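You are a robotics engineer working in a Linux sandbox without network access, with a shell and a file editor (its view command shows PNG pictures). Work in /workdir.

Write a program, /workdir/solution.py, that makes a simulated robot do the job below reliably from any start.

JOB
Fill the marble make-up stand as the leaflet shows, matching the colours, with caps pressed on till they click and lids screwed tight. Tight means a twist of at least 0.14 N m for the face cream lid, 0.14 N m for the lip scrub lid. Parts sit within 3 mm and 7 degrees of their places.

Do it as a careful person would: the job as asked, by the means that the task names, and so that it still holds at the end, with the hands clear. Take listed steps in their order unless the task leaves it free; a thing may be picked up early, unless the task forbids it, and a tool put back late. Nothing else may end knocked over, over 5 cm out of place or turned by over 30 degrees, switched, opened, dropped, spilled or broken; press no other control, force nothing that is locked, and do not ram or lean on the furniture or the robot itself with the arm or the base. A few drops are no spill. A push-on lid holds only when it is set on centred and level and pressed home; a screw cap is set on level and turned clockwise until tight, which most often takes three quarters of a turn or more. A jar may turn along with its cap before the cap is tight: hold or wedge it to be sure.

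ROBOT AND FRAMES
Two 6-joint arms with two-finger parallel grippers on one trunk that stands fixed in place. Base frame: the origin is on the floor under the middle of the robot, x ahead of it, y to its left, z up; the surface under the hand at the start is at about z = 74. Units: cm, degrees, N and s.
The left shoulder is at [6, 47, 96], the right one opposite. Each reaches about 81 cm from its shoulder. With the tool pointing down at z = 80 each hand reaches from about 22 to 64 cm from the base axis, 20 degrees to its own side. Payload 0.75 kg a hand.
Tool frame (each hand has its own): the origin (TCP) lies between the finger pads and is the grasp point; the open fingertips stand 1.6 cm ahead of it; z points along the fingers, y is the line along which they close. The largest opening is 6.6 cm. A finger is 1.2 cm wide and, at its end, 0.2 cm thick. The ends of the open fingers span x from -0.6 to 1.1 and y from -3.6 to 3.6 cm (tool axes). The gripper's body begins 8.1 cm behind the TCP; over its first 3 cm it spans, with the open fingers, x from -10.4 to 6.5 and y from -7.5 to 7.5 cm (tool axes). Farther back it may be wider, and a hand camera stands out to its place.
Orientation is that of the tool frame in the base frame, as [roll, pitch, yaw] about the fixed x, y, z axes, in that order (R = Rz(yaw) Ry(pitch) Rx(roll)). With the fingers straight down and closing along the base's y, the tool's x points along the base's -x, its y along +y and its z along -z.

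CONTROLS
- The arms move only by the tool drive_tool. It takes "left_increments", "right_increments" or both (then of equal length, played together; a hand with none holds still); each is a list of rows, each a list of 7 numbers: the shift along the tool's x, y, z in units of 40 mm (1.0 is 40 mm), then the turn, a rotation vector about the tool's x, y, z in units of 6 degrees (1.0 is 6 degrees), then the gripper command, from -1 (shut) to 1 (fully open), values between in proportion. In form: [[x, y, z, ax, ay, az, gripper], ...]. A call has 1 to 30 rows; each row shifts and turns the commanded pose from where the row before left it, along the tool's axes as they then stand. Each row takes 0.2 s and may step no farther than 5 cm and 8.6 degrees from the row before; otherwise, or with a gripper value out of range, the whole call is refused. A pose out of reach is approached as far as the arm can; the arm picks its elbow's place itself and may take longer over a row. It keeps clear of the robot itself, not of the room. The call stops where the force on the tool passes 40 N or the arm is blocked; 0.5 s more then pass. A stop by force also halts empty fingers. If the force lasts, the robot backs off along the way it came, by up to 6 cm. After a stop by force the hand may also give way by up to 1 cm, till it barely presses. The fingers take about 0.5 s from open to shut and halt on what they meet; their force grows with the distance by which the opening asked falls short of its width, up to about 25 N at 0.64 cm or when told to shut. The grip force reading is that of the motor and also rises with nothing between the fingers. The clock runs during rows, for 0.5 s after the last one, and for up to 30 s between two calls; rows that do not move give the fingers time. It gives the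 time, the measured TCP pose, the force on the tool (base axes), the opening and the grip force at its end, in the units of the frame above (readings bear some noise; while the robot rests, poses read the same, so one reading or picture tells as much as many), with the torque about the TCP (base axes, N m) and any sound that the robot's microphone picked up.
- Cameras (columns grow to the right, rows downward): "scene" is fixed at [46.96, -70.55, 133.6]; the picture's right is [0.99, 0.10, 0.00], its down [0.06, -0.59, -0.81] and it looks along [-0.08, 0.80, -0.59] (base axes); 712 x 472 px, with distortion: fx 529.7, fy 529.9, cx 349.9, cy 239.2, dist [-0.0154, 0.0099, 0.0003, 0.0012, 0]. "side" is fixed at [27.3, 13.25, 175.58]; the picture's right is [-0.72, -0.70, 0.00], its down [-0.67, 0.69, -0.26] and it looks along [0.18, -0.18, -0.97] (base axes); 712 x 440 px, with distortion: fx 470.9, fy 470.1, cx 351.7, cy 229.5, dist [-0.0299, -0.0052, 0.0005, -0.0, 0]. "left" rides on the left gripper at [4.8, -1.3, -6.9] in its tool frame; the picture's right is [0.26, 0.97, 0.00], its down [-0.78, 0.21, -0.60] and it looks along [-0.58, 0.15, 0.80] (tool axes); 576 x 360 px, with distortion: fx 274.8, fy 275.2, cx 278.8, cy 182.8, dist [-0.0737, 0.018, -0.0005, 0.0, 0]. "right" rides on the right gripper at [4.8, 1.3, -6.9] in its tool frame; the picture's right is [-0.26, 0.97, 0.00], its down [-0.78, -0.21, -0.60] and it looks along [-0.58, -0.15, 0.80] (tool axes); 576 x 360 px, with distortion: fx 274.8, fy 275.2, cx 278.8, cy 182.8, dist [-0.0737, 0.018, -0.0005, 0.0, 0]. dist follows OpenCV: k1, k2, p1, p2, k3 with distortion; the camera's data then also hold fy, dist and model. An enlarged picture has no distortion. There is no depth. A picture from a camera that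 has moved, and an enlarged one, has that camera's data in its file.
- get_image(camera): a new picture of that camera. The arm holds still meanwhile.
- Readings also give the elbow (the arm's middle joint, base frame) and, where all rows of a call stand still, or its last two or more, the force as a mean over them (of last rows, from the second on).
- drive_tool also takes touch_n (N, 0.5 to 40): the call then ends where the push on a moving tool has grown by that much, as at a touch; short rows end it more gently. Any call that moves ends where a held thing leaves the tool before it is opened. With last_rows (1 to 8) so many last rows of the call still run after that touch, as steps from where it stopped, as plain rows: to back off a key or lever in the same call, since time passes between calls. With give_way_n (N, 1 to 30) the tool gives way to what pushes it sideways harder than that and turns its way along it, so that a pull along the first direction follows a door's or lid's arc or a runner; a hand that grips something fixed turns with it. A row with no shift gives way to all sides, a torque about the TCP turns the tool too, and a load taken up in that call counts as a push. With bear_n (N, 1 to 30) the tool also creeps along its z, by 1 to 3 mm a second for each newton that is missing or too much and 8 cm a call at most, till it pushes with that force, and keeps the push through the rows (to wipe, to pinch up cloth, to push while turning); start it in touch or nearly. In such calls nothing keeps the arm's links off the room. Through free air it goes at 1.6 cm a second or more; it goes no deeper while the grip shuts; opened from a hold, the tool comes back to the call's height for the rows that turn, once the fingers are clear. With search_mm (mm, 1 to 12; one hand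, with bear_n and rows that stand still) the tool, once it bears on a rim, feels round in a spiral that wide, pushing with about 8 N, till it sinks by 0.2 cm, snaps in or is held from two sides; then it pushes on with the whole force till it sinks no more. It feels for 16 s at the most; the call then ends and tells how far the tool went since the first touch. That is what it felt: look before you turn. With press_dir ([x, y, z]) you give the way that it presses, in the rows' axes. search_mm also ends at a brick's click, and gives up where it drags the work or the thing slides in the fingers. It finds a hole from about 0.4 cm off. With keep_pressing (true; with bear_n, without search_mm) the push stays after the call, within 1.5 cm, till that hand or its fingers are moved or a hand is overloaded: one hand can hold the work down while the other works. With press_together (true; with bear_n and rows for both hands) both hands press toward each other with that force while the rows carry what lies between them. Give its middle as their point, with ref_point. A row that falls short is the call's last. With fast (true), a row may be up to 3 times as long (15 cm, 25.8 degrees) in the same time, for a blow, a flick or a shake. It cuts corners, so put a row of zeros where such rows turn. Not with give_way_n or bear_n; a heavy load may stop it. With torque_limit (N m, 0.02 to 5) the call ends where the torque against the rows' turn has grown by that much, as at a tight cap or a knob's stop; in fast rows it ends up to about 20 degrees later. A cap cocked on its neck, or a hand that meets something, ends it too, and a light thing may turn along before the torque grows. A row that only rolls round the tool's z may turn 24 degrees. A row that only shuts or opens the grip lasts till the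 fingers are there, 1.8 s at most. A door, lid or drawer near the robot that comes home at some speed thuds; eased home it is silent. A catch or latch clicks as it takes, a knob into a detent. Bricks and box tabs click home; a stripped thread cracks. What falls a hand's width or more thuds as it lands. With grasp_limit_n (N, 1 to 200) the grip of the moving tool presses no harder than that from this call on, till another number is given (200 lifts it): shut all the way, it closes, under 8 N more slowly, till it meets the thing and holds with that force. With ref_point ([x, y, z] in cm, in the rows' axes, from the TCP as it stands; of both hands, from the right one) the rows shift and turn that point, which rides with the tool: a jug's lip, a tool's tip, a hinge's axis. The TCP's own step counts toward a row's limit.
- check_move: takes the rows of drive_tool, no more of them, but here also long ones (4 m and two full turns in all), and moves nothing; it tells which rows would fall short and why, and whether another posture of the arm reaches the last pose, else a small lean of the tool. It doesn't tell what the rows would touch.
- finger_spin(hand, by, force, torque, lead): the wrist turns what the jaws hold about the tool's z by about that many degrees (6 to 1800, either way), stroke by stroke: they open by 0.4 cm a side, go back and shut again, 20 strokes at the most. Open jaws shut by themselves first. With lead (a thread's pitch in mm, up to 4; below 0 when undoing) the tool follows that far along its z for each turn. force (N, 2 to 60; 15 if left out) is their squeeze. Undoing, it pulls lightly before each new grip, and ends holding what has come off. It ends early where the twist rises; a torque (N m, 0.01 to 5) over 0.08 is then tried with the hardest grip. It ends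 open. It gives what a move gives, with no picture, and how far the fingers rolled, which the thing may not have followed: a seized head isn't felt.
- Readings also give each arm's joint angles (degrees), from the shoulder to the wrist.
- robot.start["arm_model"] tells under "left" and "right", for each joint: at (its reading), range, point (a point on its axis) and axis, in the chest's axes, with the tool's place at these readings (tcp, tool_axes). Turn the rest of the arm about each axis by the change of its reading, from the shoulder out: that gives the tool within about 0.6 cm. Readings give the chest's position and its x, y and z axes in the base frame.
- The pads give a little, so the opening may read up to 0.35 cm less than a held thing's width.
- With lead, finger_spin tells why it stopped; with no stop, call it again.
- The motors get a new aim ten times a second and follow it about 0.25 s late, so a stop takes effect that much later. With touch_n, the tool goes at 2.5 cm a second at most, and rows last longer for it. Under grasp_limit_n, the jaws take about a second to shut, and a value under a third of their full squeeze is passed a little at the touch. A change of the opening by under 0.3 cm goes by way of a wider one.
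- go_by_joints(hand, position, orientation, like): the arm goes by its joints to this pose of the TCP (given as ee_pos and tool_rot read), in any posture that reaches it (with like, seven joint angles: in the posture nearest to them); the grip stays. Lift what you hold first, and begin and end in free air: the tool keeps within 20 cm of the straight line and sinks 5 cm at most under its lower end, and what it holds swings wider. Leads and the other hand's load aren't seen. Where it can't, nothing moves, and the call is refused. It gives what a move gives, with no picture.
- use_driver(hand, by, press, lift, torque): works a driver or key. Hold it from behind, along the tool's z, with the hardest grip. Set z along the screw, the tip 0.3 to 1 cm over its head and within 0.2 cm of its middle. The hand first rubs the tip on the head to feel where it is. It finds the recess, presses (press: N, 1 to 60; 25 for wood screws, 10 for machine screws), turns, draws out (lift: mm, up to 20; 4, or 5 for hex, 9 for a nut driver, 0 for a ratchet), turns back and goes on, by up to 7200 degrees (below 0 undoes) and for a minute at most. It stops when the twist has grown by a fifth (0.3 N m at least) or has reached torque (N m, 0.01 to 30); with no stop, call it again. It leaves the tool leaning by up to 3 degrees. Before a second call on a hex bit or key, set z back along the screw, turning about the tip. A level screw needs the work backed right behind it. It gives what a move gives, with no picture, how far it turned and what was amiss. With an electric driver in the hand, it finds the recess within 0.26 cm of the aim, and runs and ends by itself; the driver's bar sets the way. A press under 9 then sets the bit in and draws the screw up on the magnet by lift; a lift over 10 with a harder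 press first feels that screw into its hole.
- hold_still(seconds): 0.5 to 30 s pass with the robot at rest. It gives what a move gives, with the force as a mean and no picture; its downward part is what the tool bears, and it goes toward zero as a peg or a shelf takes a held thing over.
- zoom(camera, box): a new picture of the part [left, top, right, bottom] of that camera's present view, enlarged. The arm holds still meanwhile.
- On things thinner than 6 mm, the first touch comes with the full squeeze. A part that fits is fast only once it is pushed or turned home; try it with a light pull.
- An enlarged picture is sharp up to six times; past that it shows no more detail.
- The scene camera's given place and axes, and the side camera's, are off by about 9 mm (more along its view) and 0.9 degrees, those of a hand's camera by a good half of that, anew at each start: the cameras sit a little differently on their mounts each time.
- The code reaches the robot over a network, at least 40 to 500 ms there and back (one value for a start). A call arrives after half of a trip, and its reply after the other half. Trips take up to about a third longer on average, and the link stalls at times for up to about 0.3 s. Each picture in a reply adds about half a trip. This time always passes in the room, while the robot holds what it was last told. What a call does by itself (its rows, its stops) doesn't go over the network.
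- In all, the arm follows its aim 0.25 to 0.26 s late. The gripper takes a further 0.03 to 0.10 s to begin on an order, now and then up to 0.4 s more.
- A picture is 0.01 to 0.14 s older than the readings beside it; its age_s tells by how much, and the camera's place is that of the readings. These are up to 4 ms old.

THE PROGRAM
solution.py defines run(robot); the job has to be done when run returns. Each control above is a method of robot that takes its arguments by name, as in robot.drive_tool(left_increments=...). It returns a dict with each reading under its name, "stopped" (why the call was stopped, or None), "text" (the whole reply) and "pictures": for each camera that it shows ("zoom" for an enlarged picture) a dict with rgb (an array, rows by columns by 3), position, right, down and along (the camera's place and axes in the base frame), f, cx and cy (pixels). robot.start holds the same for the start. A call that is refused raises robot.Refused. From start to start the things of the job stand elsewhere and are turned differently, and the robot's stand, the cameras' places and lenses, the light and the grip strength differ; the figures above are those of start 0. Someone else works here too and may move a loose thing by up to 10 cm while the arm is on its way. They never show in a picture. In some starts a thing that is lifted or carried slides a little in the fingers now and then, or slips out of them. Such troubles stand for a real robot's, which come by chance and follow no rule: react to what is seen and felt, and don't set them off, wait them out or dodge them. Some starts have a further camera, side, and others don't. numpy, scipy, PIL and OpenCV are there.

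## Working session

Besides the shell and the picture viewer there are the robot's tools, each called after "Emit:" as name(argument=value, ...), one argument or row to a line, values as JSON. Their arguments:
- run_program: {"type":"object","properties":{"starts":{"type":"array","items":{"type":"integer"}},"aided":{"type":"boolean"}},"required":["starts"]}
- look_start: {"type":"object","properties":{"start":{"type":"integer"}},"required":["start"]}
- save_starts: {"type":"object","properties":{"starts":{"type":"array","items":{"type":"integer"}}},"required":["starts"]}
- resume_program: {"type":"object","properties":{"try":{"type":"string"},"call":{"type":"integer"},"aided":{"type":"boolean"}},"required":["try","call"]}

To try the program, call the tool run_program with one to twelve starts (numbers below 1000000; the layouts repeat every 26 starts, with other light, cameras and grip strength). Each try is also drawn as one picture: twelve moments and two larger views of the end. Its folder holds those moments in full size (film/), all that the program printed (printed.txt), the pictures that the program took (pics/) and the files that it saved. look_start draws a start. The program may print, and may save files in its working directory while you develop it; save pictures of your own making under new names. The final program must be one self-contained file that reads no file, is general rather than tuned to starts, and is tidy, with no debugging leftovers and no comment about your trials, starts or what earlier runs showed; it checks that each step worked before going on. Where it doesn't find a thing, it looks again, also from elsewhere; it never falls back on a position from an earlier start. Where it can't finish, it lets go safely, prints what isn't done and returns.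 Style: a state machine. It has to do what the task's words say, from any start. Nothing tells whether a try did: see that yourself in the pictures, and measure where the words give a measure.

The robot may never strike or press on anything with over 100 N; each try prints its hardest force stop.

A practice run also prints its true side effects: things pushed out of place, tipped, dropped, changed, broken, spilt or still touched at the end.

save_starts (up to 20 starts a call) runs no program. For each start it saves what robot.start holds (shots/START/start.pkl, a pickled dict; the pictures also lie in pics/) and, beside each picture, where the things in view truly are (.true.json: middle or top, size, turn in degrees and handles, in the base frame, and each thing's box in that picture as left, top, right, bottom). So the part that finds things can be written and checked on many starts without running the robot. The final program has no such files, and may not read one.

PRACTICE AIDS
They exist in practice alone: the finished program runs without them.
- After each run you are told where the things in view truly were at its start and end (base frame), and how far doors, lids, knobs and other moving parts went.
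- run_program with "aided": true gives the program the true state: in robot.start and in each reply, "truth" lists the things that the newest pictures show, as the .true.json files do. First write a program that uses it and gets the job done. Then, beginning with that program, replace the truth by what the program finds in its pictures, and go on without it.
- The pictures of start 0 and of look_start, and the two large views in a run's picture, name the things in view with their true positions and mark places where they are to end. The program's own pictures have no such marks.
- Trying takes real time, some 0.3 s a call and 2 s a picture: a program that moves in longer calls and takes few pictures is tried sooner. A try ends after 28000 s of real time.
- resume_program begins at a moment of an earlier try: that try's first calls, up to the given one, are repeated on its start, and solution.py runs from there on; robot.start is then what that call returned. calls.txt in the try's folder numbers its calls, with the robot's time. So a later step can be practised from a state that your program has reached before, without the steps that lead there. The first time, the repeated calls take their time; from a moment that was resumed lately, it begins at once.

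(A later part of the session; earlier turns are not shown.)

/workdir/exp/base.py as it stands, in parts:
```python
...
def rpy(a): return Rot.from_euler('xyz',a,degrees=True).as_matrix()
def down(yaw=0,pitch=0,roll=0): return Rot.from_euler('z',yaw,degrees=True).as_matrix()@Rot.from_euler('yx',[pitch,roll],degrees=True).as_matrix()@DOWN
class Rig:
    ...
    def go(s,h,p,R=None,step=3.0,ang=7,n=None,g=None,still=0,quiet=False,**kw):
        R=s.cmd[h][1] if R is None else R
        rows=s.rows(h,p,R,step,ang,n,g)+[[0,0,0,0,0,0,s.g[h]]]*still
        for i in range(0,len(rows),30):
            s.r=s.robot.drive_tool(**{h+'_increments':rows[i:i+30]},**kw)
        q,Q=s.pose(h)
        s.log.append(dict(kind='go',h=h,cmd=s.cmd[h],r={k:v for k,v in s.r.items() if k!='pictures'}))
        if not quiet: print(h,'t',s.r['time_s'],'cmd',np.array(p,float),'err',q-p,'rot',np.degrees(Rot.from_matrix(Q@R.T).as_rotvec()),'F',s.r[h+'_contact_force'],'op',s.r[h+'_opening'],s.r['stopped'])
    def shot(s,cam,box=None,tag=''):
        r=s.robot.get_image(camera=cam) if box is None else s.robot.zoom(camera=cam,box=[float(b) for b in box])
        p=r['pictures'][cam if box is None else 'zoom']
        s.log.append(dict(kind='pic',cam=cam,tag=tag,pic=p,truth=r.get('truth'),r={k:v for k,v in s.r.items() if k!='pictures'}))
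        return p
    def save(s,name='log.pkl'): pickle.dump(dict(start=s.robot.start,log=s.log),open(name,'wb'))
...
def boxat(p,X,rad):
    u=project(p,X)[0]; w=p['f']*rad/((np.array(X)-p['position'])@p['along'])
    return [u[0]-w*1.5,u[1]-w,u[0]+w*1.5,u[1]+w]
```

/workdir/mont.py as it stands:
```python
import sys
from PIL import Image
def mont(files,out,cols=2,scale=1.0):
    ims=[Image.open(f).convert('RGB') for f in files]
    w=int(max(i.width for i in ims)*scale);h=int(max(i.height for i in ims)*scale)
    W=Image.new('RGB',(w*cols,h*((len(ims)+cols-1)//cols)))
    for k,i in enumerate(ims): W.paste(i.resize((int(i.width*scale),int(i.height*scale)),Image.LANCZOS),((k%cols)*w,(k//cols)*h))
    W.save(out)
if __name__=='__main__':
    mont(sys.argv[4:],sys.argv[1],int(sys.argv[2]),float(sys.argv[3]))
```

```bash
cd /workdir; ls runs/004_start0; cut -c1-200 runs/004_start0/printed.txt | head -36; python3 - <<'E'
import pickle
L=pickle.load(open('runs/004_start0/log.pkl','rb'))['log']
for e in L:
    if e['kind']=='go' and e['r']['time_s']>45 and e['r']['time_s']<53: print(e['r']['left_ee_pos'],e['r']['left_joint angles'],[ (k,v) for k,v in e['r'].items() if not k.startswith(('left_','right_','text','truth','chest'))])
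E
```

```text
calls.txt
film
film.png
log.pkl
pics
printed.txt
solution.py
right t 2.3 cmd [ 30. -40. 100.] err [ 0.04  0.31 -0.12] rot [ 0.4 -0.  -0.2] F [6.2, 3.1, 2.1] op 6.6 None
left t 3.7 cmd [40.  6. 98.] err [-0.59  0.09  0.19] rot [-0.1  0.  -0. ] F [-10.0, 12.7, -3.5] op 6.59 None
left t 4.6 cmd [40.  6. 98.] err [-0.52  0.01  0.24] rot [-0.2 -0.1 -0.1] F [-10.0, 11.4, -3.6] op 6.59 None
left t 5.6 cmd [40.  6. 98.] err [-0.51  0.    0.24] rot [-0.2 -0.1 -0.1] F [-11.0, 12.3, -3.0] op 6.59 None
left t 6.5 cmd [40.  6. 98.] err [-0.5   0.    0.25] rot [-0.2 -0.1 -0.1] F [-8.0, 9.9, -3.8] op 6.59 None
left t 8.1 cmd [40.1  6.  98. ] err [-0.47 -0.1   0.26] rot [-0.3 -0.1 -0.1] F [-10.5, 11.5, -5.2] op 6.59 None
left t 9.1 cmd [40.2  6.  98. ] err [-0.51 -0.13  0.22] rot [-0.2 -0.1 -0.2] F [-9.5, 11.6, -4.2] op 6.59 None
left t 10.1 cmd [40.3  6.  98. ] err [-0.44 -0.19  0.21] rot [-0.2 -0.1 -0.1] F [-10.9, 11.9, -3.3] op 6.59 None
left t 11.1 cmd [40.4  6.  98. ] err [-0.43 -0.13  0.12] rot [-0.2 -0.1 -0.1] F [-10.7, 13.0, -4.3] op 6.59 None
left t 12.0 cmd [40.5  6.  98. ] err [-0.45 -0.18  0.2 ] rot [-0.2 -0.1 -0.1] F [-11.2, 11.7, -4.2] op 6.59 None
left t 13.0 cmd [40.4  6.  98. ] err [-0.32 -0.16  0.2 ] rot [-0.2 -0.1 -0.1] F [-4.9, 2.9, 0.2] op 6.59 None
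left t 13.9 cmd [40.3  6.  98. ] err [-0.18 -0.17  0.19] rot [-0.3 -0.2 -0.1] F [1.1, -2.3, 2.7] op 6.59 None
left t 14.9 cmd [40.2  6.  98. ] err [-0.11 -0.13 -0.01] rot [-0.2 -0.1 -0.1] F [6.2, -7.5, 3.1] op 6.59 None
left t 15.8 cmd [40.1  6.  98. ] err [-0.01 -0.12 -0.02] rot [-0.1 -0.1 -0.1] F [5.3, -6.3, 2.0] op 6.59 None
left t 16.7 cmd [40.  6. 98.] err [ 0.06 -0.1  -0.2 ] rot [-0.   0.  -0.1] F [8.0, -7.7, 2.8] op 6.59 None
left t 17.7 cmd [39.9  6.  98. ] err [ 0.16 -0.1  -0.21] rot [-0.   0.  -0.1] F [8.1, -9.6, 3.0] op 6.59 None
left t 18.7 cmd [39.8  6.  98. ] err [ 0.2  -0.06 -0.35] rot [ 0.1  0.2 -0. ] F [9.1, -10.8, 2.7] op 6.59 None
left t 19.7 cmd [39.7  6.  98. ] err [ 0.25 -0.01 -0.54] rot [ 0.3  0.3 -0. ] F [11.1, -12.1, 2.8] op 6.59 None
left t 20.6 cmd [39.7  6.1 98. ] err [ 0.2  -0.04 -0.78] rot [ 0.5  0.5 -0. ] F [12.9, -13.4, 3.3] op 6.59 None
left t 21.6 cmd [39.7  6.2 98. ] err [ 0.16 -0.09 -0.89] rot [ 0.6  0.6 -0. ] F [13.6, -14.4, 4.0] op 6.59 None
left t 22.5 cmd [39.7  6.3 98. ] err [ 0.12 -0.14 -0.88] rot [ 0.6  0.6 -0. ] F [12.2, -15.7, 2.5] op 6.59 None
left t 23.4 cmd [39.7  6.4 98. ] err [ 0.03 -0.13 -0.85] rot [ 0.6  0.6 -0. ] F [12.5, -15.0, 2.4] op 6.59 None
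left t 24.4 cmd [39.7  6.5 98. ] err [ 0.03 -0.22 -0.85] rot [ 0.6  0.6 -0. ] F [12.0, -14.1, 2.8] op 6.59 None
left t 25.4 cmd [39.7  6.4 98. ] err [ 0.02 -0.11 -0.84] rot [ 0.6  0.6 -0. ] F [11.7, -13.5, 2.5] op 6.59 None
left t 26.3 cmd [39.7  6.3 98. ] err [ 0.02 -0.01 -0.82] rot [ 0.6  0.5 -0. ] F [5.2, -5.8, -0.7] op 6.59 None
left t 27.2 cmd [39.7  6.2 98. ] err [ 0.01  0.07 -0.56] rot [ 0.5  0.5 -0. ] F [-4.2, 5.7, -4.4] op 6.59 None
left t 28.2 cmd [39.7  6.1 98. ] err [ 0.01  0.16 -0.52] rot [ 0.5  0.4 -0. ] F [-3.7, 4.9, -4.0] op 6.59 None
left t 29.2 cmd [39.7  6.  98. ] err [ 0.07  0.17 -0.2 ] rot [ 0.2  0.2 -0. ] F [-6.0, 6.7, -3.6] op 6.59 None
left t 30.1 cmd [39.7  5.9 98. ] err [ 0.08  0.27 -0.03] rot [ 0.1  0.1 -0. ] F [-7.4, 9.2, -4.4] op 6.59 None
left t 31.1 cmd [39.7  5.8 98. ] err [0.12 0.26 0.22] rot [-0.1 -0.   0.1] F [-8.7, 12.4, -3.6] op 6.59 None
left t 32.0 cmd [39.7  5.7 98. ] err [0.15 0.26 0.24] rot [-0.2 -0.1  0.1] F [-10.9, 13.3, -4.0] op 6.59 None
left t 33.0 cmd [39.7  5.7 97.9] err [0.14 0.21 0.35] rot [-0.3 -0.2  0.1] F [-2.5, 4.0, 0.6] op 6.59 None
left t 34.0 cmd [39.7  5.7 97.8] err [0.16 0.15 0.44] rot [-0.4 -0.3  0.1] F [-1.7, 1.3, 2.0] op 6.59 None
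left t 35.0 cmd [39.7  5.7 97.7] err [0.17 0.13 0.52] rot [-0.5 -0.3 -0. ] F [-2.5, 4.2, -0.8] op 6.59 None
left t 35.9 cmd [39.7  5.7 97.6] err [0.2  0.09 0.58] rot [-0.5 -0.4 -0. ] F [-1.4, 2.8, 1.3] op 6.59 None
left t 36.8 cmd [39.7  5.7 97.5] err [0.19 0.09 0.44] rot [-0.4 -0.3 -0. ] F [2.2, -3.3, 3.6] op 6.59 None
[45.67, 5.99, 92.11] [45.9, 51.3, 0.0, 34.9, 0.1, 93.8, 46.0] [('stopped', None), ('time_s', 45.7), ("left joints allow a turn about the tool's z of", [220.0, -130.0])]
[47.4, 5.94, 91.9] [44.7, 61.5, 0.0, 15.5, 0.2, 103.4, 44.8] [('stopped', None), ('time_s', 47.1), ('left hand out of reach, approached as far as the arm can', 'row 1 (row 1: the arm is stretched; short by 1.0 cm and 0.0 degrees)'), ("left joints allow a turn about the tool's z of", [220.0, -130.0])]
[47.56, 5.78, 92.19] [44.7, 62.3, 0.0, 13.2, 0.2, 104.1, 44.7] [('stopped', None), ('time_s', 48.4), ('left hand out of reach, approached as far as the arm can', 'row 1 (row 1: the arm is stretched; short by 2.0 cm and 0.0 degrees)'), ("left joints allow a turn about the tool's z of", [220.0, -130.0])]
[47.64, 11.96, 85.2] [40.0, 45.5, 0.0, 59.1, 0.3, 76.0, 40.0] [('stopped', None), ('time_s', 50.2), ("left joints allow a turn about the tool's z of", [210.0, -130.0])]
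[47.62, 4.28, 86.16] [45.7, 66.6, 0.0, 16.3, 0.3, 97.1, 45.5] [('stopped', None), ('time_s', 51.9), ('left hand out of reach, approached as far as the arm can', 'row 3 (row 3: joint 2 at its end (1 is at the shoulder); short by 1.0 cm and 0.0 degrees)'), ("left joints allow a turn about the tool's z of", [220.0, -130.0])]
```

```bash
cd /workdir; ls runs/004_start0/pics | grep png | tr '\n' ' '; P=runs/004_start0/pics; python3 mont.py pics/a.png 2 1 $(ls $P/*zoom.png | tail -6); python3 mont.py pics/b.png 2 1 $(ls $P/*zoom.png | head -6)
```

```text
000_left.png 000_right.png 000_scene.png 000_side.png 007_left.png 008_zoom.png 056_zoom.png 058_zoom.png 060_zoom.png 062_zoom.png 065_zoom.png 067_zoom.png 069_zoom.png 072_zoom.png 074_zoom.png 077_zoom.png 078_zoom.png 080_zoom.png 081_zoom.png 
```

View /workdir/pics/a.png

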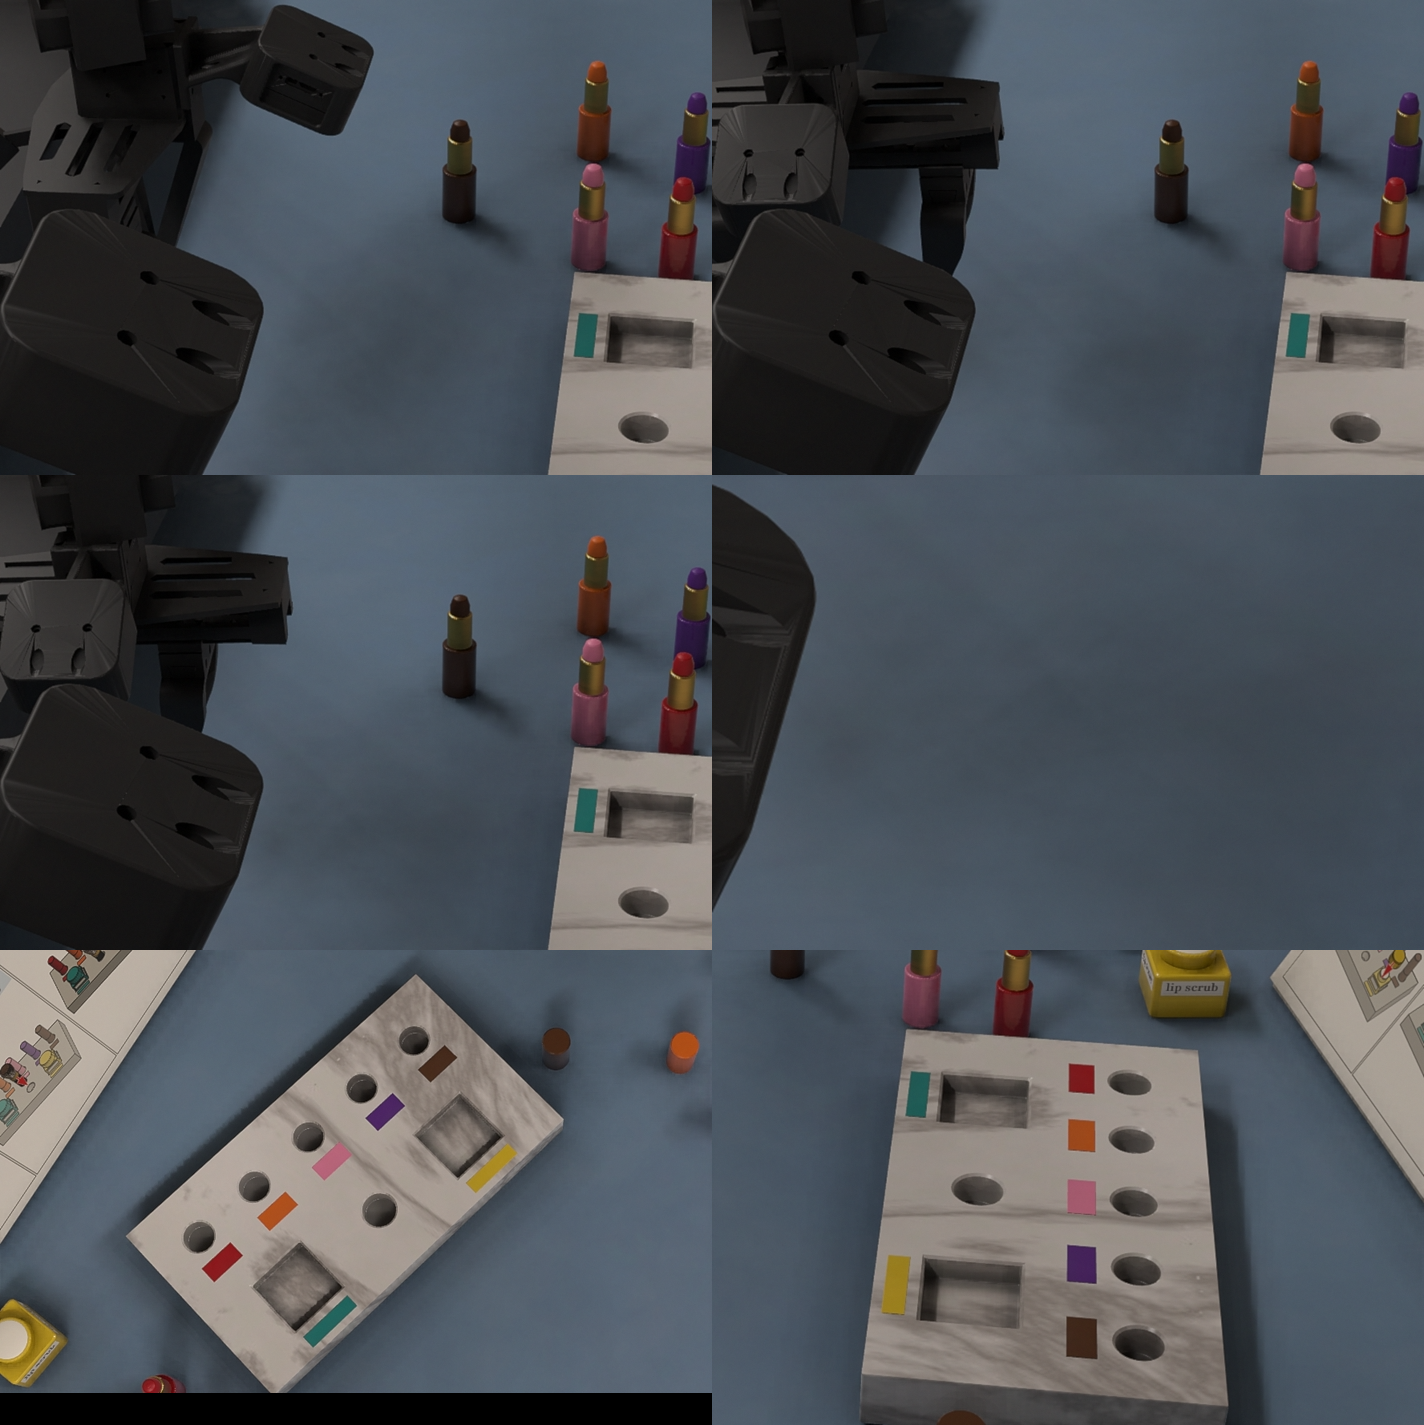

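View /workdir/pics/b.png

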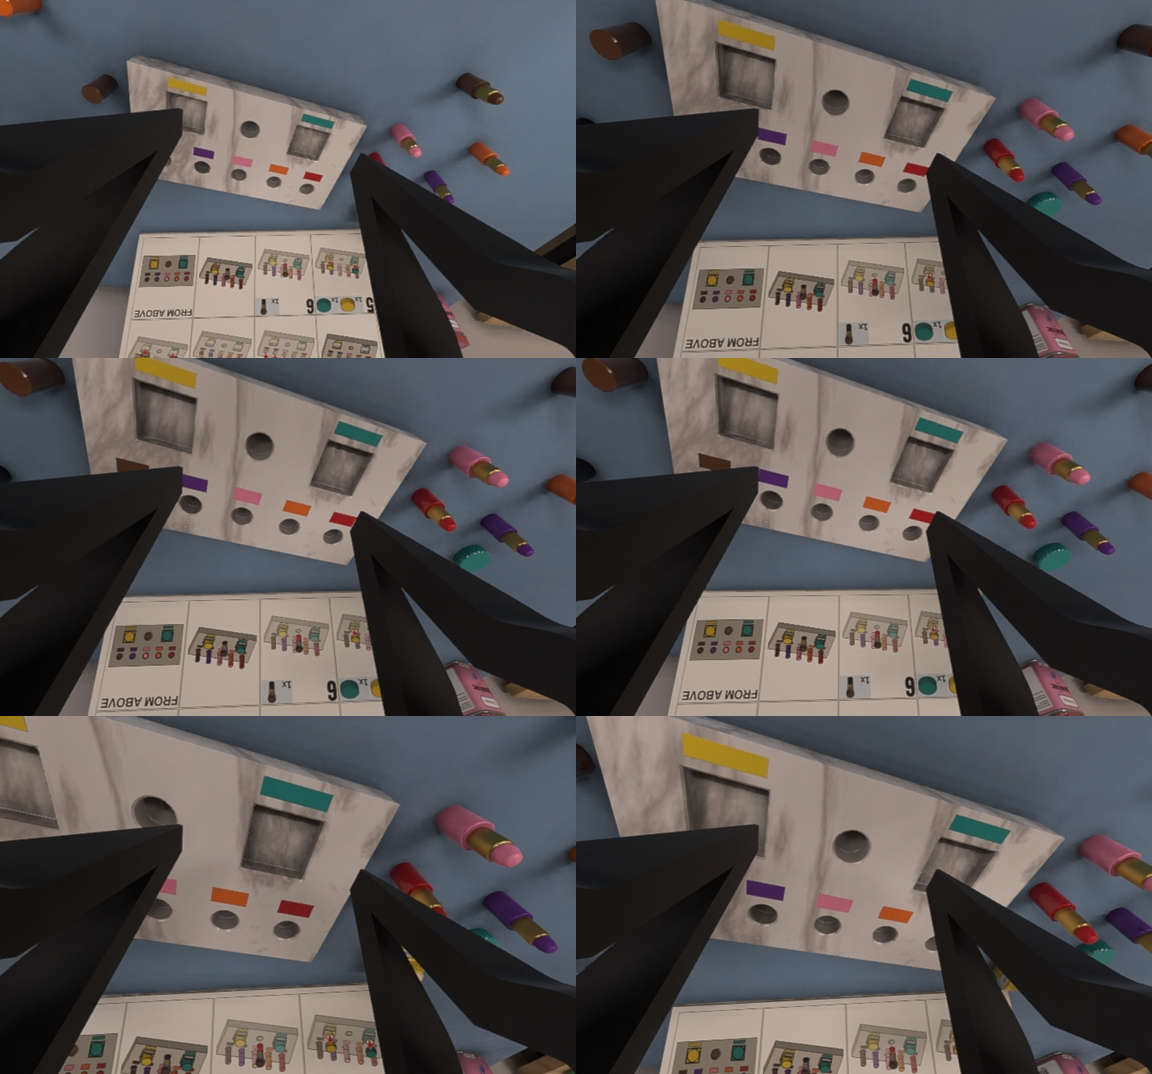

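```bash
cd /workdir; cat > an1.py <<'E'
import pickle,numpy as np,cv2
L=[e for e in pickle.load(open('runs/004_start0/log.pkl','rb'))['log'] if e['kind']=='pic']
p=L[-2]['pic']
src=np.float32([[126,287],[415,24],[563,168],[278,445]])
dst=np.float32([[-13.5,7.5],[13.5,7.5],[13.5,-7.5],[-13.5,-7.5]])
s=40
d2=np.float32(np.c_[(dst[:,0]+15)*s,(9-dst[:,1])*s])
H=cv2.getPerspectiveTransform(src,d2)
im=cv2.warpPerspective(p['rgb'],H,(30*s,18*s),flags=cv2.INTER_CUBIC)
for x in range(-14,15):
    cv2.line(im,((x+15)*s,0),((x+15)*s,12),(255,255,0),1); cv2.putText(im,str(x),((x+15)*s-8,25),0,.35,(255,255,0))
for y in range(-8,9):
    cv2.line(im,(0,(9-y)*s),(12,(9-y)*s),(255,255,0),1); cv2.putText(im,str(y),(14,(9-y)*s+4),0,.35,(255,255,0))
cv2.imwrite('pics/a.png',im[...,::-1])
E
python3 an1.py
```

```text
(no output)
```

View /workdir/pics/a.png

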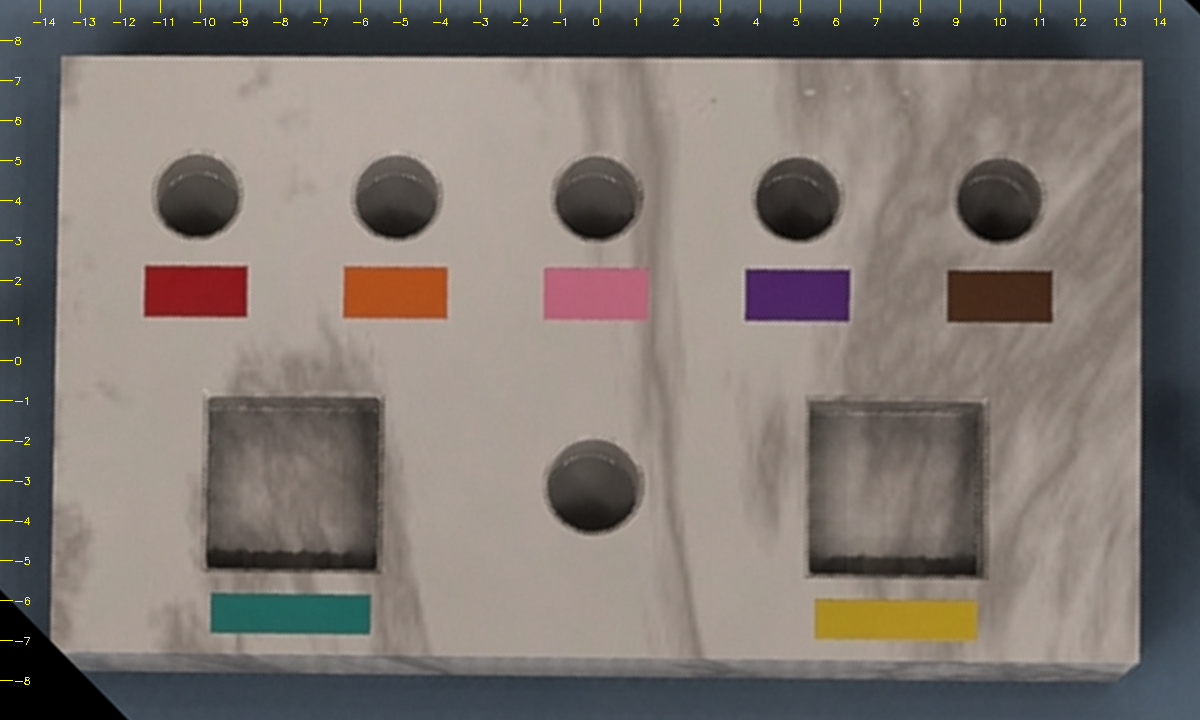

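```bash
cd /workdir; cat > exp/kin.py <<'E'
UPPER=np.hypot(30,5.955); UOFF=np.arctan2(5.955,30); FORE=30.0; HAND=19.97
SH={'left':np.array([6.,47,96]),'right':np.array([6.,-47,96])}
def rx(a): c,s=np.cos(a),np.sin(a); return np.array([[1,0,0],[0,c,-s],[0,s,c]])
def ry(a): c,s=np.cos(a),np.sin(a); return np.array([[c,0,s],[0,1,0],[-s,0,c]])
def rz(a): c,s=np.cos(a),np.sin(a); return np.array([[c,-s,0],[s,c,0],[0,0,1]])
def fk(h,q):
    A=rz(q[0]); B=A@ry(q[1]+q[2])
    W=SH[h]+A@ry(q[1]+UOFF)[:,2]*UPPER+B[:,2]*FORE
    R=B@rz(q[3])@ry(q[4])@rz(q[5])
    return W+HAND*R[:,2],R
def ik(h,p,R):
    w=np.array(p,float)-HAND*R[:,2]-SH[h]
    q0=np.arctan2(w[1],w[0]); d=np.linalg.norm(w)
    c=(d*d-UPPER**2-FORE**2)/(2*UPPER*FORE)
    if c>1: return None
    e=np.arccos(c)
    a=np.arccos(w[2]/d)-np.arctan2(FORE*np.sin(e),UPPER+FORE*np.cos(e))
    q1=a-UOFF; q2=e+UOFF
    M=(rz(q0)@ry(q1+q2)).T@R
    return np.array([q0,q1,q2,np.arctan2(M[1,2],M[0,2]),np.arccos(M[2,2]),np.arctan2(M[2,1],-M[2,0])])
E
cat > an2.py <<'E'
exec(open('exp/base.py').read());exec(open('exp/kin.py').read())
L=[e for e in pickle.load(open('runs/004_start0/log.pkl','rb'))['log'] if e['kind']=='go']
for e in L[:48]:
    h=e['h'];r=e['r'];q=ik(h,r[h+'_ee_pos'],rpy(r[h+'_tool_rot']));qc=ik(h,*e['cmd'])
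    if q is None or qc is None: print(r[h+'_ee_pos'],np.degrees(q) if q is not None else None,r[h+'_joint angles']);continue
    print(np.degrees(q),np.array(r[h+'_joint angles'])[[0,1,3,4,5,6]],np.degrees(qc-q))
E
python3 an2.py
```

```text
[ 16.61 -19.15 121.55   0.39  77.48  16.72] [ 16.6 -19.1 121.5   0.4  77.5  16.7] [-0.35 -0.22 -0.05 -0.39  0.38 -0.46]
[-50.74  37.11  49.4   -0.06  93.41 -50.74] [50.7 37.2 49.2  0.1 93.6 50.6] [ 0.41  1.42 -2.15  0.06  0.81  0.41]
[-50.74  37.29  48.98  -0.05  93.51 -50.64] [50.7 37.3 48.9  0.1 93.6 50.6] [ 0.41  1.24 -1.73  0.05  0.72  0.31]
[-50.74  37.33  48.91  -0.05  93.54 -50.64] [50.7 37.3 48.9  0.1 93.6 50.6] [ 0.41  1.19 -1.66  0.05  0.68  0.31]
[-50.73  37.35  48.85  -0.05  93.58 -50.63] [50.7 37.3 48.8  0.1 93.6 50.6] [ 0.4   1.17 -1.6   0.05  0.65  0.3 ]
[-50.67  37.77  48.1   -0.11  93.84 -50.57] [50.7 37.8 48.   0.1 93.9 50.6] [ 0.42  0.96 -1.22  0.11  0.55  0.32]
[-50.66  38.03  47.71  -0.05  94.04 -50.46] [50.7 38.  47.7  0.1 94.  50.5] [ 0.49  0.9  -1.19  0.05  0.5   0.3 ]
[-50.56  38.52  46.86  -0.05  94.4  -50.46] [50.5 38.5 46.9  0.1 94.3 50.4] [ 0.47  0.63 -0.71  0.05  0.31  0.38]
[-50.43  38.57  46.94  -0.05  94.27 -50.33] [50.4 38.6 46.9  0.1 94.4 50.2] [ 0.42  0.78 -1.17  0.05  0.6   0.33]
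[-50.4   38.88  46.23  -0.05  94.67 -50.3 ] [50.4 38.8 46.3  0.1 94.7 50.2] [ 0.47  0.69 -0.84  0.05  0.38  0.38]
[-50.36  38.89  46.21  -0.05  94.68 -50.26] [50.3 38.9 46.3  0.1 94.7 50.2] [ 0.35  0.46 -0.44  0.05  0.2   0.26]
[-50.34  38.84  46.33  -0.04  94.47 -50.24] [50.3 38.9 46.3  0.1 94.5 50.2] [ 0.25  0.3  -0.18  0.04  0.23  0.15]
[-50.33  38.78  46.81  -0.05  94.19 -50.23] [50.3 38.9 46.7  0.1 94.3 50.2] [ 0.16  0.15 -0.29  0.05  0.36  0.06]
[-50.34  38.84  46.72   0.01  94.29 -50.24] [50.3 38.9 46.7  0.1 94.3 50.2] [ 0.1  -0.11  0.16 -0.01  0.09 -0.01]
[-50.35  38.85  47.06  -0.    94.09 -50.25] [50.3 38.9 47.   0.1 94.2 50.2] [ 0.02 -0.32  0.19  0.    0.13 -0.08]
[-50.35  38.84  47.08  -0.    94.07 -50.25] [50.3 38.9 47.   0.1 94.2 50.2] [-0.06 -0.52  0.52  0.   -0.   -0.16]
[-50.34  38.82  47.39  -0.09  93.99 -50.35] [50.3 38.9 47.3  0.1 94.1 50.3] [-0.16 -0.7   0.57  0.09 -0.08 -0.15]
[-50.37  38.8   47.8   -0.04  93.83 -50.37] [50.3 38.9 47.7  0.1 93.9 50.3] [-0.22 -0.87  0.52  0.04 -0.07 -0.21]
[-50.35  38.8   48.26  -0.07  93.64 -50.35] [50.4 38.9 48.2  0.1 93.7 50.3] [-0.16 -1.11  0.47  0.07 -0.07 -0.16]
[-50.34  38.73  48.59  -0.08  93.52 -50.34] [50.4 38.8 48.5  0.1 93.6 50.3] [-0.1  -1.28  0.57  0.08 -0.13 -0.1 ]
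[-50.34  38.54  48.91  -0.08  93.39 -50.34] [50.4 38.6 48.9  0.1 93.4 50.3] [-0.03 -1.32  0.65  0.08 -0.18 -0.03]
[-50.34  38.11  49.62  -0.08  93.12 -50.34] [50.4 38.1 49.6  0.1 93.1 50.3] [ 0.04 -1.12  0.36  0.08 -0.08  0.04]
[-50.33  38.09  49.66  -0.08  93.1  -50.33] [50.4 38.1 49.7  0.1 93.1 50.3] [ 0.1  -1.33  0.72  0.08 -0.23  0.1 ]
[-50.34  38.05  49.71  -0.08  93.09 -50.34] [50.4 38.  49.7  0.1 93.1 50.3] [ 0.03 -1.06  0.26  0.08 -0.05  0.03]
[-50.36  37.98  49.79  -0.    93.01 -50.36] [50.4 38.  49.7  0.1 93.1 50.3] [-0.01 -0.76 -0.22  0.    0.2  -0.01]
[-50.36  37.96  49.33  -0.07  93.42 -50.36] [50.4 38.  49.3  0.1 93.4 50.3] [-0.08 -0.51 -0.17  0.07 -0.02 -0.08]
[-50.4   37.92  49.32   0.01  93.4  -50.4 ] [50.4 38.  49.3  0.1 93.4 50.3] [-0.11 -0.24 -0.58 -0.01  0.17 -0.12]
[-50.4   37.92  48.7   -0.03  93.65 -50.4 ] [50.4 37.9 48.7  0.1 93.7 50.3] [-0.19  0.   -0.39  0.03  0.1  -0.18]
[-50.39  37.82  48.55  -0.01  93.76 -50.39] [50.4 37.9 48.3  0.1 93.9 50.3] [-0.26  0.34 -0.67  0.01  0.18 -0.26]
[-50.42  37.98  47.79  -0.06  94.15 -50.52] [50.4 37.9 47.9  0.1 94.1 50.4] [-0.3   0.43 -0.34  0.06 -0.01 -0.2 ]
[-50.47  38.14  47.48  -0.05  94.16 -50.57] [50.5 38.1 47.5  0.1 94.2 50.5] [-0.32  0.52 -0.46  0.05  0.16 -0.22]
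[-50.51  38.09  47.55  -0.04  94.   -50.62] [50.5 38.1 47.5  0.1 94.1 50.5] [-0.27  0.55 -0.3   0.04  0.11 -0.17]
[-50.54  38.12  47.52  -0.02  93.86 -50.64] [50.5 38.2 47.4  0.1 93.9 50.5] [-0.24  0.5  -0.04  0.02  0.04 -0.14]
[-50.52  38.09  47.6   -0.09  93.73 -50.53] [50.5 38.2 47.5  0.1 93.8 50.5] [-0.26  0.5   0.11  0.09 -0.03 -0.26]
[-50.56  38.17  47.54  -0.01  93.65 -50.55] [50.6 38.2 47.5  0.1 93.7 50.5] [-0.23  0.4   0.4   0.01 -0.16 -0.23]
[-50.56  38.25  47.85  -0.02  93.4  -50.56] [50.6 38.2 47.9  0.1 93.4 50.6] [-0.23  0.3   0.31  0.02 -0.11 -0.23]
[-50.57  38.18  48.08  -0.02  93.24 -50.57] [50.6 38.2 47.9  0.1 93.4 50.6] [-0.22  0.39 -0.14  0.02  0.25 -0.22]
[-50.59  38.26  47.95   0.01  93.65 -50.59] [50.6 38.3 47.9  0.1 93.7 50.6] [-0.19  0.33 -0.24 -0.01  0.05 -0.19]
[-50.57  38.24  47.96  -0.06  93.72 -50.57] [50.6 38.3 47.9  0.1 93.8 50.6] [-0.22  0.37 -0.48  0.06  0.19 -0.22]
[-50.59  38.25  47.9   -0.    93.85 -50.59] [50.6 38.3 47.8  0.1 93.9 50.6] [-0.19  0.39 -0.65  0.    0.26 -0.19]
[-50.57  38.31  47.14  -0.05  94.33 -50.57] [50.6 38.3 47.1  0.1 94.4 50.6] [-0.22  0.35 -0.13  0.05 -0.01 -0.22]
[-50.62  38.38  46.86   0.01  94.62 -50.62] [50.6 38.3 46.9  0.1 94.6 50.6] [-0.16  0.3  -0.08 -0.01 -0.08 -0.16]
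[-50.6   38.36  46.87  -0.06  94.69 -50.6 ] [50.6 38.4 46.9  0.1 94.7 50.6] [-0.19  0.35 -0.33  0.06  0.06 -0.18]
[-50.63  38.31  46.7   -0.    94.99 -50.63] [50.6 38.4 46.6  0.1 95.1 50.6] [-0.16  0.43 -0.4   0.   -0.03 -0.16]
[-45.95  51.23  35.06  -0.    93.71 -46.05] [45.9 51.3 34.9  0.1 93.8 46. ] [ 0.24  1.03 -1.76  0.    0.73  0.34]
[47.4, 5.94, 91.9] [-44.72  61.04  16.35  -0.14 102.9  -44.85] [44.7, 61.5, 0.0, 15.5, 0.2, 103.4, 44.8]
[47.56, 5.78, 92.19] [-44.72  62.71  12.42  -0.15 104.45 -44.75] [44.7, 62.3, 0.0, 13.2, 0.2, 104.1, 44.7]
[47.64, 11.96, 85.2] [-39.99  45.59  59.03  -0.24  75.97 -40.03] [40.0, 45.5, 0.0, 59.1, 0.3, 76.0, 40.0]
```

```bash
cd /workdir; cat > exp/e2.py <<'E'
def radial(h,p,tilt,dyaw=0):
    d=np.array(p[:2])-SH[h][:2]
    return down(np.degrees(np.arctan2(d[1],d[0]))+dyaw,-tilt)
def okq(q): return q is not None and q[1]<np.radians(66) and q[2]>np.radians(24) and np.radians(12)<q[4]<np.radians(120) and abs(q[5])<2.9
def jgo(g,h,p,R,**kw):
    q1=ik(h,p,R); q0=ik(h,*g.cmd[h])
    if not okq(q1): print('skip',p); return False
    n=int(np.ceil(max(np.linalg.norm(np.array(p)-g.cmd[h][0])/3,np.degrees(np.abs(q1-q0)).max()/5,1)))
    rows=[]
    for i in range(n): rows+=g.rows(h,*fk(h,q0+(q1-q0)*(i+1)/n),n=1)
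    rows+=[[0,0,0,0,0,0,g.g[h]]]*2
    for i in range(0,len(rows),30): g.r=g.robot.drive_tool(**{h+'_increments':rows[i:i+30]})
    g.log.append(dict(kind='go',h=h,cmd=g.cmd[h],r={k:v for k,v in g.r.items() if k!='pictures'}))
    if 'reach' in g.r['text'] or g.r['stopped']: print('!!',p,g.r['stopped'],[k for k in g.r if 'reach' in k])
    return True
def run(robot):
    g=Rig(robot); S=robot.start['pictures']; T={t['name']:t for t in robot.start['truth']}
    C=np.array(T['marble make-up stand']['centre']); rng=np.random.default_rng(1); FULL=[0,0,576,360]
    park={h:([26,s*55,102],down(s*22)) for h,s in(('left',1),('right',-1))}
    for h in park: jgo(g,h,*park[h])
    for n in ('red lipstick','pink lipstick','face cream pot','lip scrub pot','powder brush','orange lipstick cap','lip scrub lid','face cream lid'):
        g.shot('scene',boxat(S['scene'],T[n]['centre'],5 if 'brush' in n else 4),tag=n)
    for h,s in(('left',1),('right',-1)):
        p=[36,s*14,96]; jgo(g,h,p,down(0))
        for o in (1,0.5,0,-.4,-1,1):
            g.go(h,g.cmd[h][0],g=o,still=4,quiet=True); g.shot(h,FULL,tag='finger')
        k=0
        while k<20:
            tilt=rng.uniform(0,45); p=C+[rng.uniform(-12,4),rng.uniform(-10,10),rng.uniform(10,16)]
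            R=radial(h,p,tilt,rng.uniform(-10,40)*s)@rz(np.radians(rng.uniform(-15,15)))
            if not okq(ik(h,p,R)): continue
            k+=1; jgo(g,h,p,R); g.shot(h,FULL,tag='stand')
        p=C+[-9,s*-3+0,11]; p[1]=4*s+2; R=radial(h,p,25,15*s)
        for d in (0,.3,.3,.3,.3,-.3,-.3,-.3,-.3,-.3):
            p=p+[d*.7*s,d*.7,0]; jgo(g,h,p,R); g.shot(h,FULL,tag='hyst')
        jgo(g,h,*park[h])
    g.save()
E
cat exp/base.py exp/kin.py exp/e2.py > solution.py
```

```text
(no output)
```

Emit:
run_program(
  starts=[0,4,8],
  aided=true,
)

```text
start 0: the program ran to its end; ended at 218 s after 158 calls; force stops 0; side effects: none; picture: runs/005_start0/film.png
truly, at the start (base frame, cm): marble make-up stand middle [52.9, 5.9, 75.5], turned -91.0 degrees; red lipstick middle [51.1, 24.5, 77.2], turned -82.0 degrees; orange lipstick middle [45.9, 38.1, 77.2], turned -74.0 degrees; pink lipstick middle [46.2, 25.4, 77.2], turned -76.0 degrees; purple lipstick middle [51.9, 34.8, 77.2], turned -117.0 degrees; brown lipstick middle [38.4, 29.7, 77.2], turned -88.0 degrees; face cream pot middle [67.5, -19.4, 75.8], turned -56.0 degrees; lip scrub pot middle [60.6, 29.3, 75.8], turned -83.0 degrees; powder brush middle [59.7, -17.6, 78.1], turned -110.0 degrees; red lipstick cap middle [61.2, -24.9, 75.9], turned -61.0 degrees; orange lipstick cap middle [42.8, -17.0, 75.9], turned -65.0 degrees; pink lipstick cap middle [43.9, -26.6, 75.9], turned -105.0 degrees; purple lipstick cap middle [37.2, -16.3, 75.9], turned -104.0 degrees; brown lipstick cap middle [49.4, -10.9, 75.9], turned -71.0 degrees; face cream lid middle [57.4, 36.7, 74.7], turned -109.0 degrees; lip scrub lid middle [55.1, -27.8, 74.7], turned -83.0 degrees
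truly, at the end (base frame, cm): marble make-up stand middle [52.9, 5.9, 75.5], turned -91.0 degrees; red lipstick middle [51.1, 24.5, 77.2], turned -82.0 degrees; orange lipstick middle [45.9, 38.1, 77.2], turned -74.0 degrees; pink lipstick middle [46.2, 25.4, 77.2], turned -76.0 degrees; purple lipstick middle [51.9, 34.8, 77.2], turned -117.0 degrees; brown lipstick middle [38.4, 29.7, 77.2], turned -88.0 degrees; face cream pot middle [67.5, -19.4, 75.8], turned -56.0 degrees; lip scrub pot middle [60.6, 29.3, 75.8], turned -83.0 degrees; powder brush middle [59.7, -17.6, 78.1], turned -110.0 degrees; red lipstick cap middle [61.2, -24.9, 75.9], turned -61.0 degrees; orange lipstick cap middle [42.8, -17.0, 75.9], turned -65.0 degrees; pink lipstick cap middle [43.9, -26.6, 75.9], turned -105.0 degrees; purple lipstick cap middle [37.2, -16.3, 75.9], turned -104.0 degrees; brown lipstick cap middle [49.4, -10.9, 75.9], turned -71.0 degrees; face cream lid middle [57.4, 36.7, 74.7], turned -109.0 degrees; lip scrub lid middle [55.1, -27.8, 74.7], turned -83.0 degrees

start 4: the program ran to its end; ended at 231 s after 158 calls; force stops 0; side effects: none; picture: runs/005_start4/film.png
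truly, at the start (base frame, cm): marble make-up stand middle [52.2, 2.9, 75.5], turned -106.0 degrees; red lipstick middle [42.1, 26.6, 77.2], turned -67.0 degrees; orange lipstick middle [52.5, 26.5, 77.2], turned -80.0 degrees; pink lipstick middle [34.5, 20.3, 77.2], turned -66.0 degrees; purple lipstick middle [51.3, 21.5, 77.2], turned -96.0 degrees; brown lipstick middle [48.3, 34.8, 77.2], turned -87.0 degrees; face cream pot middle [62.5, -18.8, 75.8], turned -69.0 degrees; lip scrub pot middle [60.7, 27.4, 75.8], turned -83.0 degrees; powder brush middle [71.7, -13.9, 78.1], turned -89.0 degrees; red lipstick cap middle [42.6, -22.3, 75.9], turned -113.0 degrees; orange lipstick cap middle [36.3, -11.5, 75.9], turned -52.0 degrees; pink lipstick cap middle [42.3, -31.0, 75.9], turned -109.0 degrees; purple lipstick cap middle [48.8, -16.2, 75.9], turned -117.0 degrees; brown lipstick cap middle [54.2, -15.1, 75.9], turned -101.0 degrees; face cream lid middle [57.6, 36.4, 74.7], turned -53.0 degrees; lip scrub lid middle [66.2, -26.4, 74.7], turned -87.0 degrees
truly, at the end (base frame, cm): marble make-up stand middle [52.2, 2.9, 75.5], turned -106.0 degrees; red lipstick middle [42.1, 26.6, 77.2], turned -67.0 degrees; orange lipstick middle [52.5, 26.5, 77.2], turned -80.0 degrees; pink lipstick middle [34.5, 20.3, 77.2], turned -66.0 degrees; purple lipstick middle [51.3, 21.5, 77.2], turned -96.0 degrees; brown lipstick middle [48.3, 34.8, 77.2], turned -87.0 degrees; face cream pot middle [62.5, -18.8, 75.8], turned -69.0 degrees; lip scrub pot middle [60.7, 27.4, 75.8], turned -83.0 degrees; powder brush middle [71.7, -13.9, 78.1], turned -89.0 degrees; red lipstick cap middle [42.6, -22.3, 75.9], turned -113.0 degrees; orange lipstick cap middle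 [36.3, -11.5, 75.9], turned -52.0 degrees; pink lipstick cap middle [42.3, -31.0, 75.9], turned -109.0 degrees; purple lipstick cap middle [48.8, -16.2, 75.9], turned -117.0 degrees; brown lipstick cap middle [54.2, -15.1, 75.9], turned -101.0 degrees; face cream lid middle [57.6, 36.4, 74.7], turned -53.0 degrees; lip scrub lid middle [66.2, -26.4, 74.7], turned -87.0 degrees

start 8: the program ran to its end; ended at 222 s after 158 calls; force stops 0; side effects: none; picture: runs/005_start8/film.png
truly, at the start (base frame, cm): marble make-up stand middle [56.1, 5.9, 75.5], turned -101.0 degrees; red lipstick middle [39.8, 21.2, 77.2], turned -106.0 degrees; orange lipstick middle [48.1, 35.4, 77.2], turned -76.0 degrees; pink lipstick middle [39.7, 16.7, 77.2], turned -91.0 degrees; purple lipstick middle [43.2, 26.1, 77.2], turned -114.0 degrees; brown lipstick middle [54.8, 35.6, 77.2], turned -100.0 degrees; face cream pot middle [59.4, -19.0, 75.8], turned -73.0 degrees; lip scrub pot middle [61.1, 29.1, 75.8], turned -118.0 degrees; powder brush middle [67.6, -17.3, 78.1], turned -55.0 degrees; red lipstick cap middle [43.1, -8.6, 75.9], turned -122.0 degrees; orange lipstick cap middle [43.5, -14.1, 75.9], turned -61.0 degrees; pink lipstick cap middle [42.4, -26.3, 75.9], turned -115.0 degrees; purple lipstick cap middle [52.6, -22.0, 75.9], turned -91.0 degrees; brown lipstick cap middle [59.5, -12.7, 75.9], turned -115.0 degrees; face cream lid middle [67.5, 34.1, 74.7], turned -91.0 degrees; lip scrub lid middle [62.9, -28.6, 74.7], turned -78.0 degrees
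truly, at the end (base frame, cm): marble make-up stand middle [56.1, 5.9, 75.5], turned -101.0 degrees; red lipstick middle [39.8, 21.2, 77.2], turned -106.0 degrees; orange lipstick middle [48.1, 35.4, 77.2], turned -76.0 degrees; pink lipstick middle [39.7, 16.7, 77.2], turned -91.0 degrees; purple lipstick middle [43.2, 26.1, 77.2], turned -114.0 degrees; brown lipstick middle [54.8, 35.6, 77.2], turned -100.0 degrees; face cream pot middle [59.4, -19.0, 75.8], turned -73.0 degrees; lip scrub pot middle [61.1, 29.1, 75.8], turned -118.0 degrees; powder brush middle [67.6, -17.3, 78.1], turned -55.0 degrees; red lipstick cap middle [43.1, -8.6, 75.9], turned -122.0 degrees; orange lipstick cap middle [43.5, -14.1, 75.9], turned -61.0 degrees; pink lipstick cap middle [42.4, -26.3, 75.9], turned -115.0 degrees; purple lipstick cap middle [52.6, -22.0, 75.9], turned -91.0 degrees; brown lipstick cap middle [59.5, -12.7, 75.9], turned -115.0 degrees; face cream lid middle [67.5, 34.1, 74.7], turned -91.0 degrees; lip scrub lid middle [62.9, -28.6, 74.7], turned -78.0 degrees
```

```bash
cd /workdir; ls runs
```

```text
002_start1
003_start1
004_start0
005_start0
005_start4
005_start8
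```

```bash
cd /workdir; cat runs/005_start*/printed.txt | cut -c1-200 | head; cat > lg.py <<'E'
import pickle,numpy as np,cv2
exec(open('/workdir/exp/base.py').read());exec(open('/workdir/exp/kin.py').read())
def pics(run,tag=None,cam=None):
    return [e for e in pickle.load(open(f'/workdir/runs/{run}/log.pkl','rb'))['log'] if e['kind']=='pic' and (tag is None or e['tag']==tag) and (cam is None or e['cam']==cam)]
def sheet(ims,out,cols=2,scale=1):
    ims=[cv2.resize(i,None,fx=scale,fy=scale,interpolation=cv2.INTER_AREA if scale<1 else cv2.INTER_CUBIC) for i in ims]
    h=max(i.shape[0] for i in ims);w=max(i.shape[1] for i in ims)
    W=np.zeros((h*((len(ims)+cols-1)//cols),w*cols,3),np.uint8)
    for k,i in enumerate(ims): W[k//cols*h:k//cols*h+i.shape[0],k%cols*w:k%cols*w+i.shape[1]]=i
    cv2.imwrite('/workdir/pics/'+out,W[...,::-1])
E
python3 - <<'E'
from lg import *
a=pics('005_start4',cam='scene');b=pics('005_start0',cam='scene')
sheet([x['pic']['rgb'][:,150:560] for x in [a[0],a[1],a[3],a[7],b[2],b[4],b[5],b[6]]],'a.png',4)
sheet([pics(r,'stand',h)[k]['pic']['rgb'] for r,h,k in [('005_start0','left',0),('005_start0','left',3),('005_start4','left',5),('005_start4','right',2),('005_start8','right',6),('005_start8','left',9)]],'b.png',3)
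E
```

```text
(no output)
```

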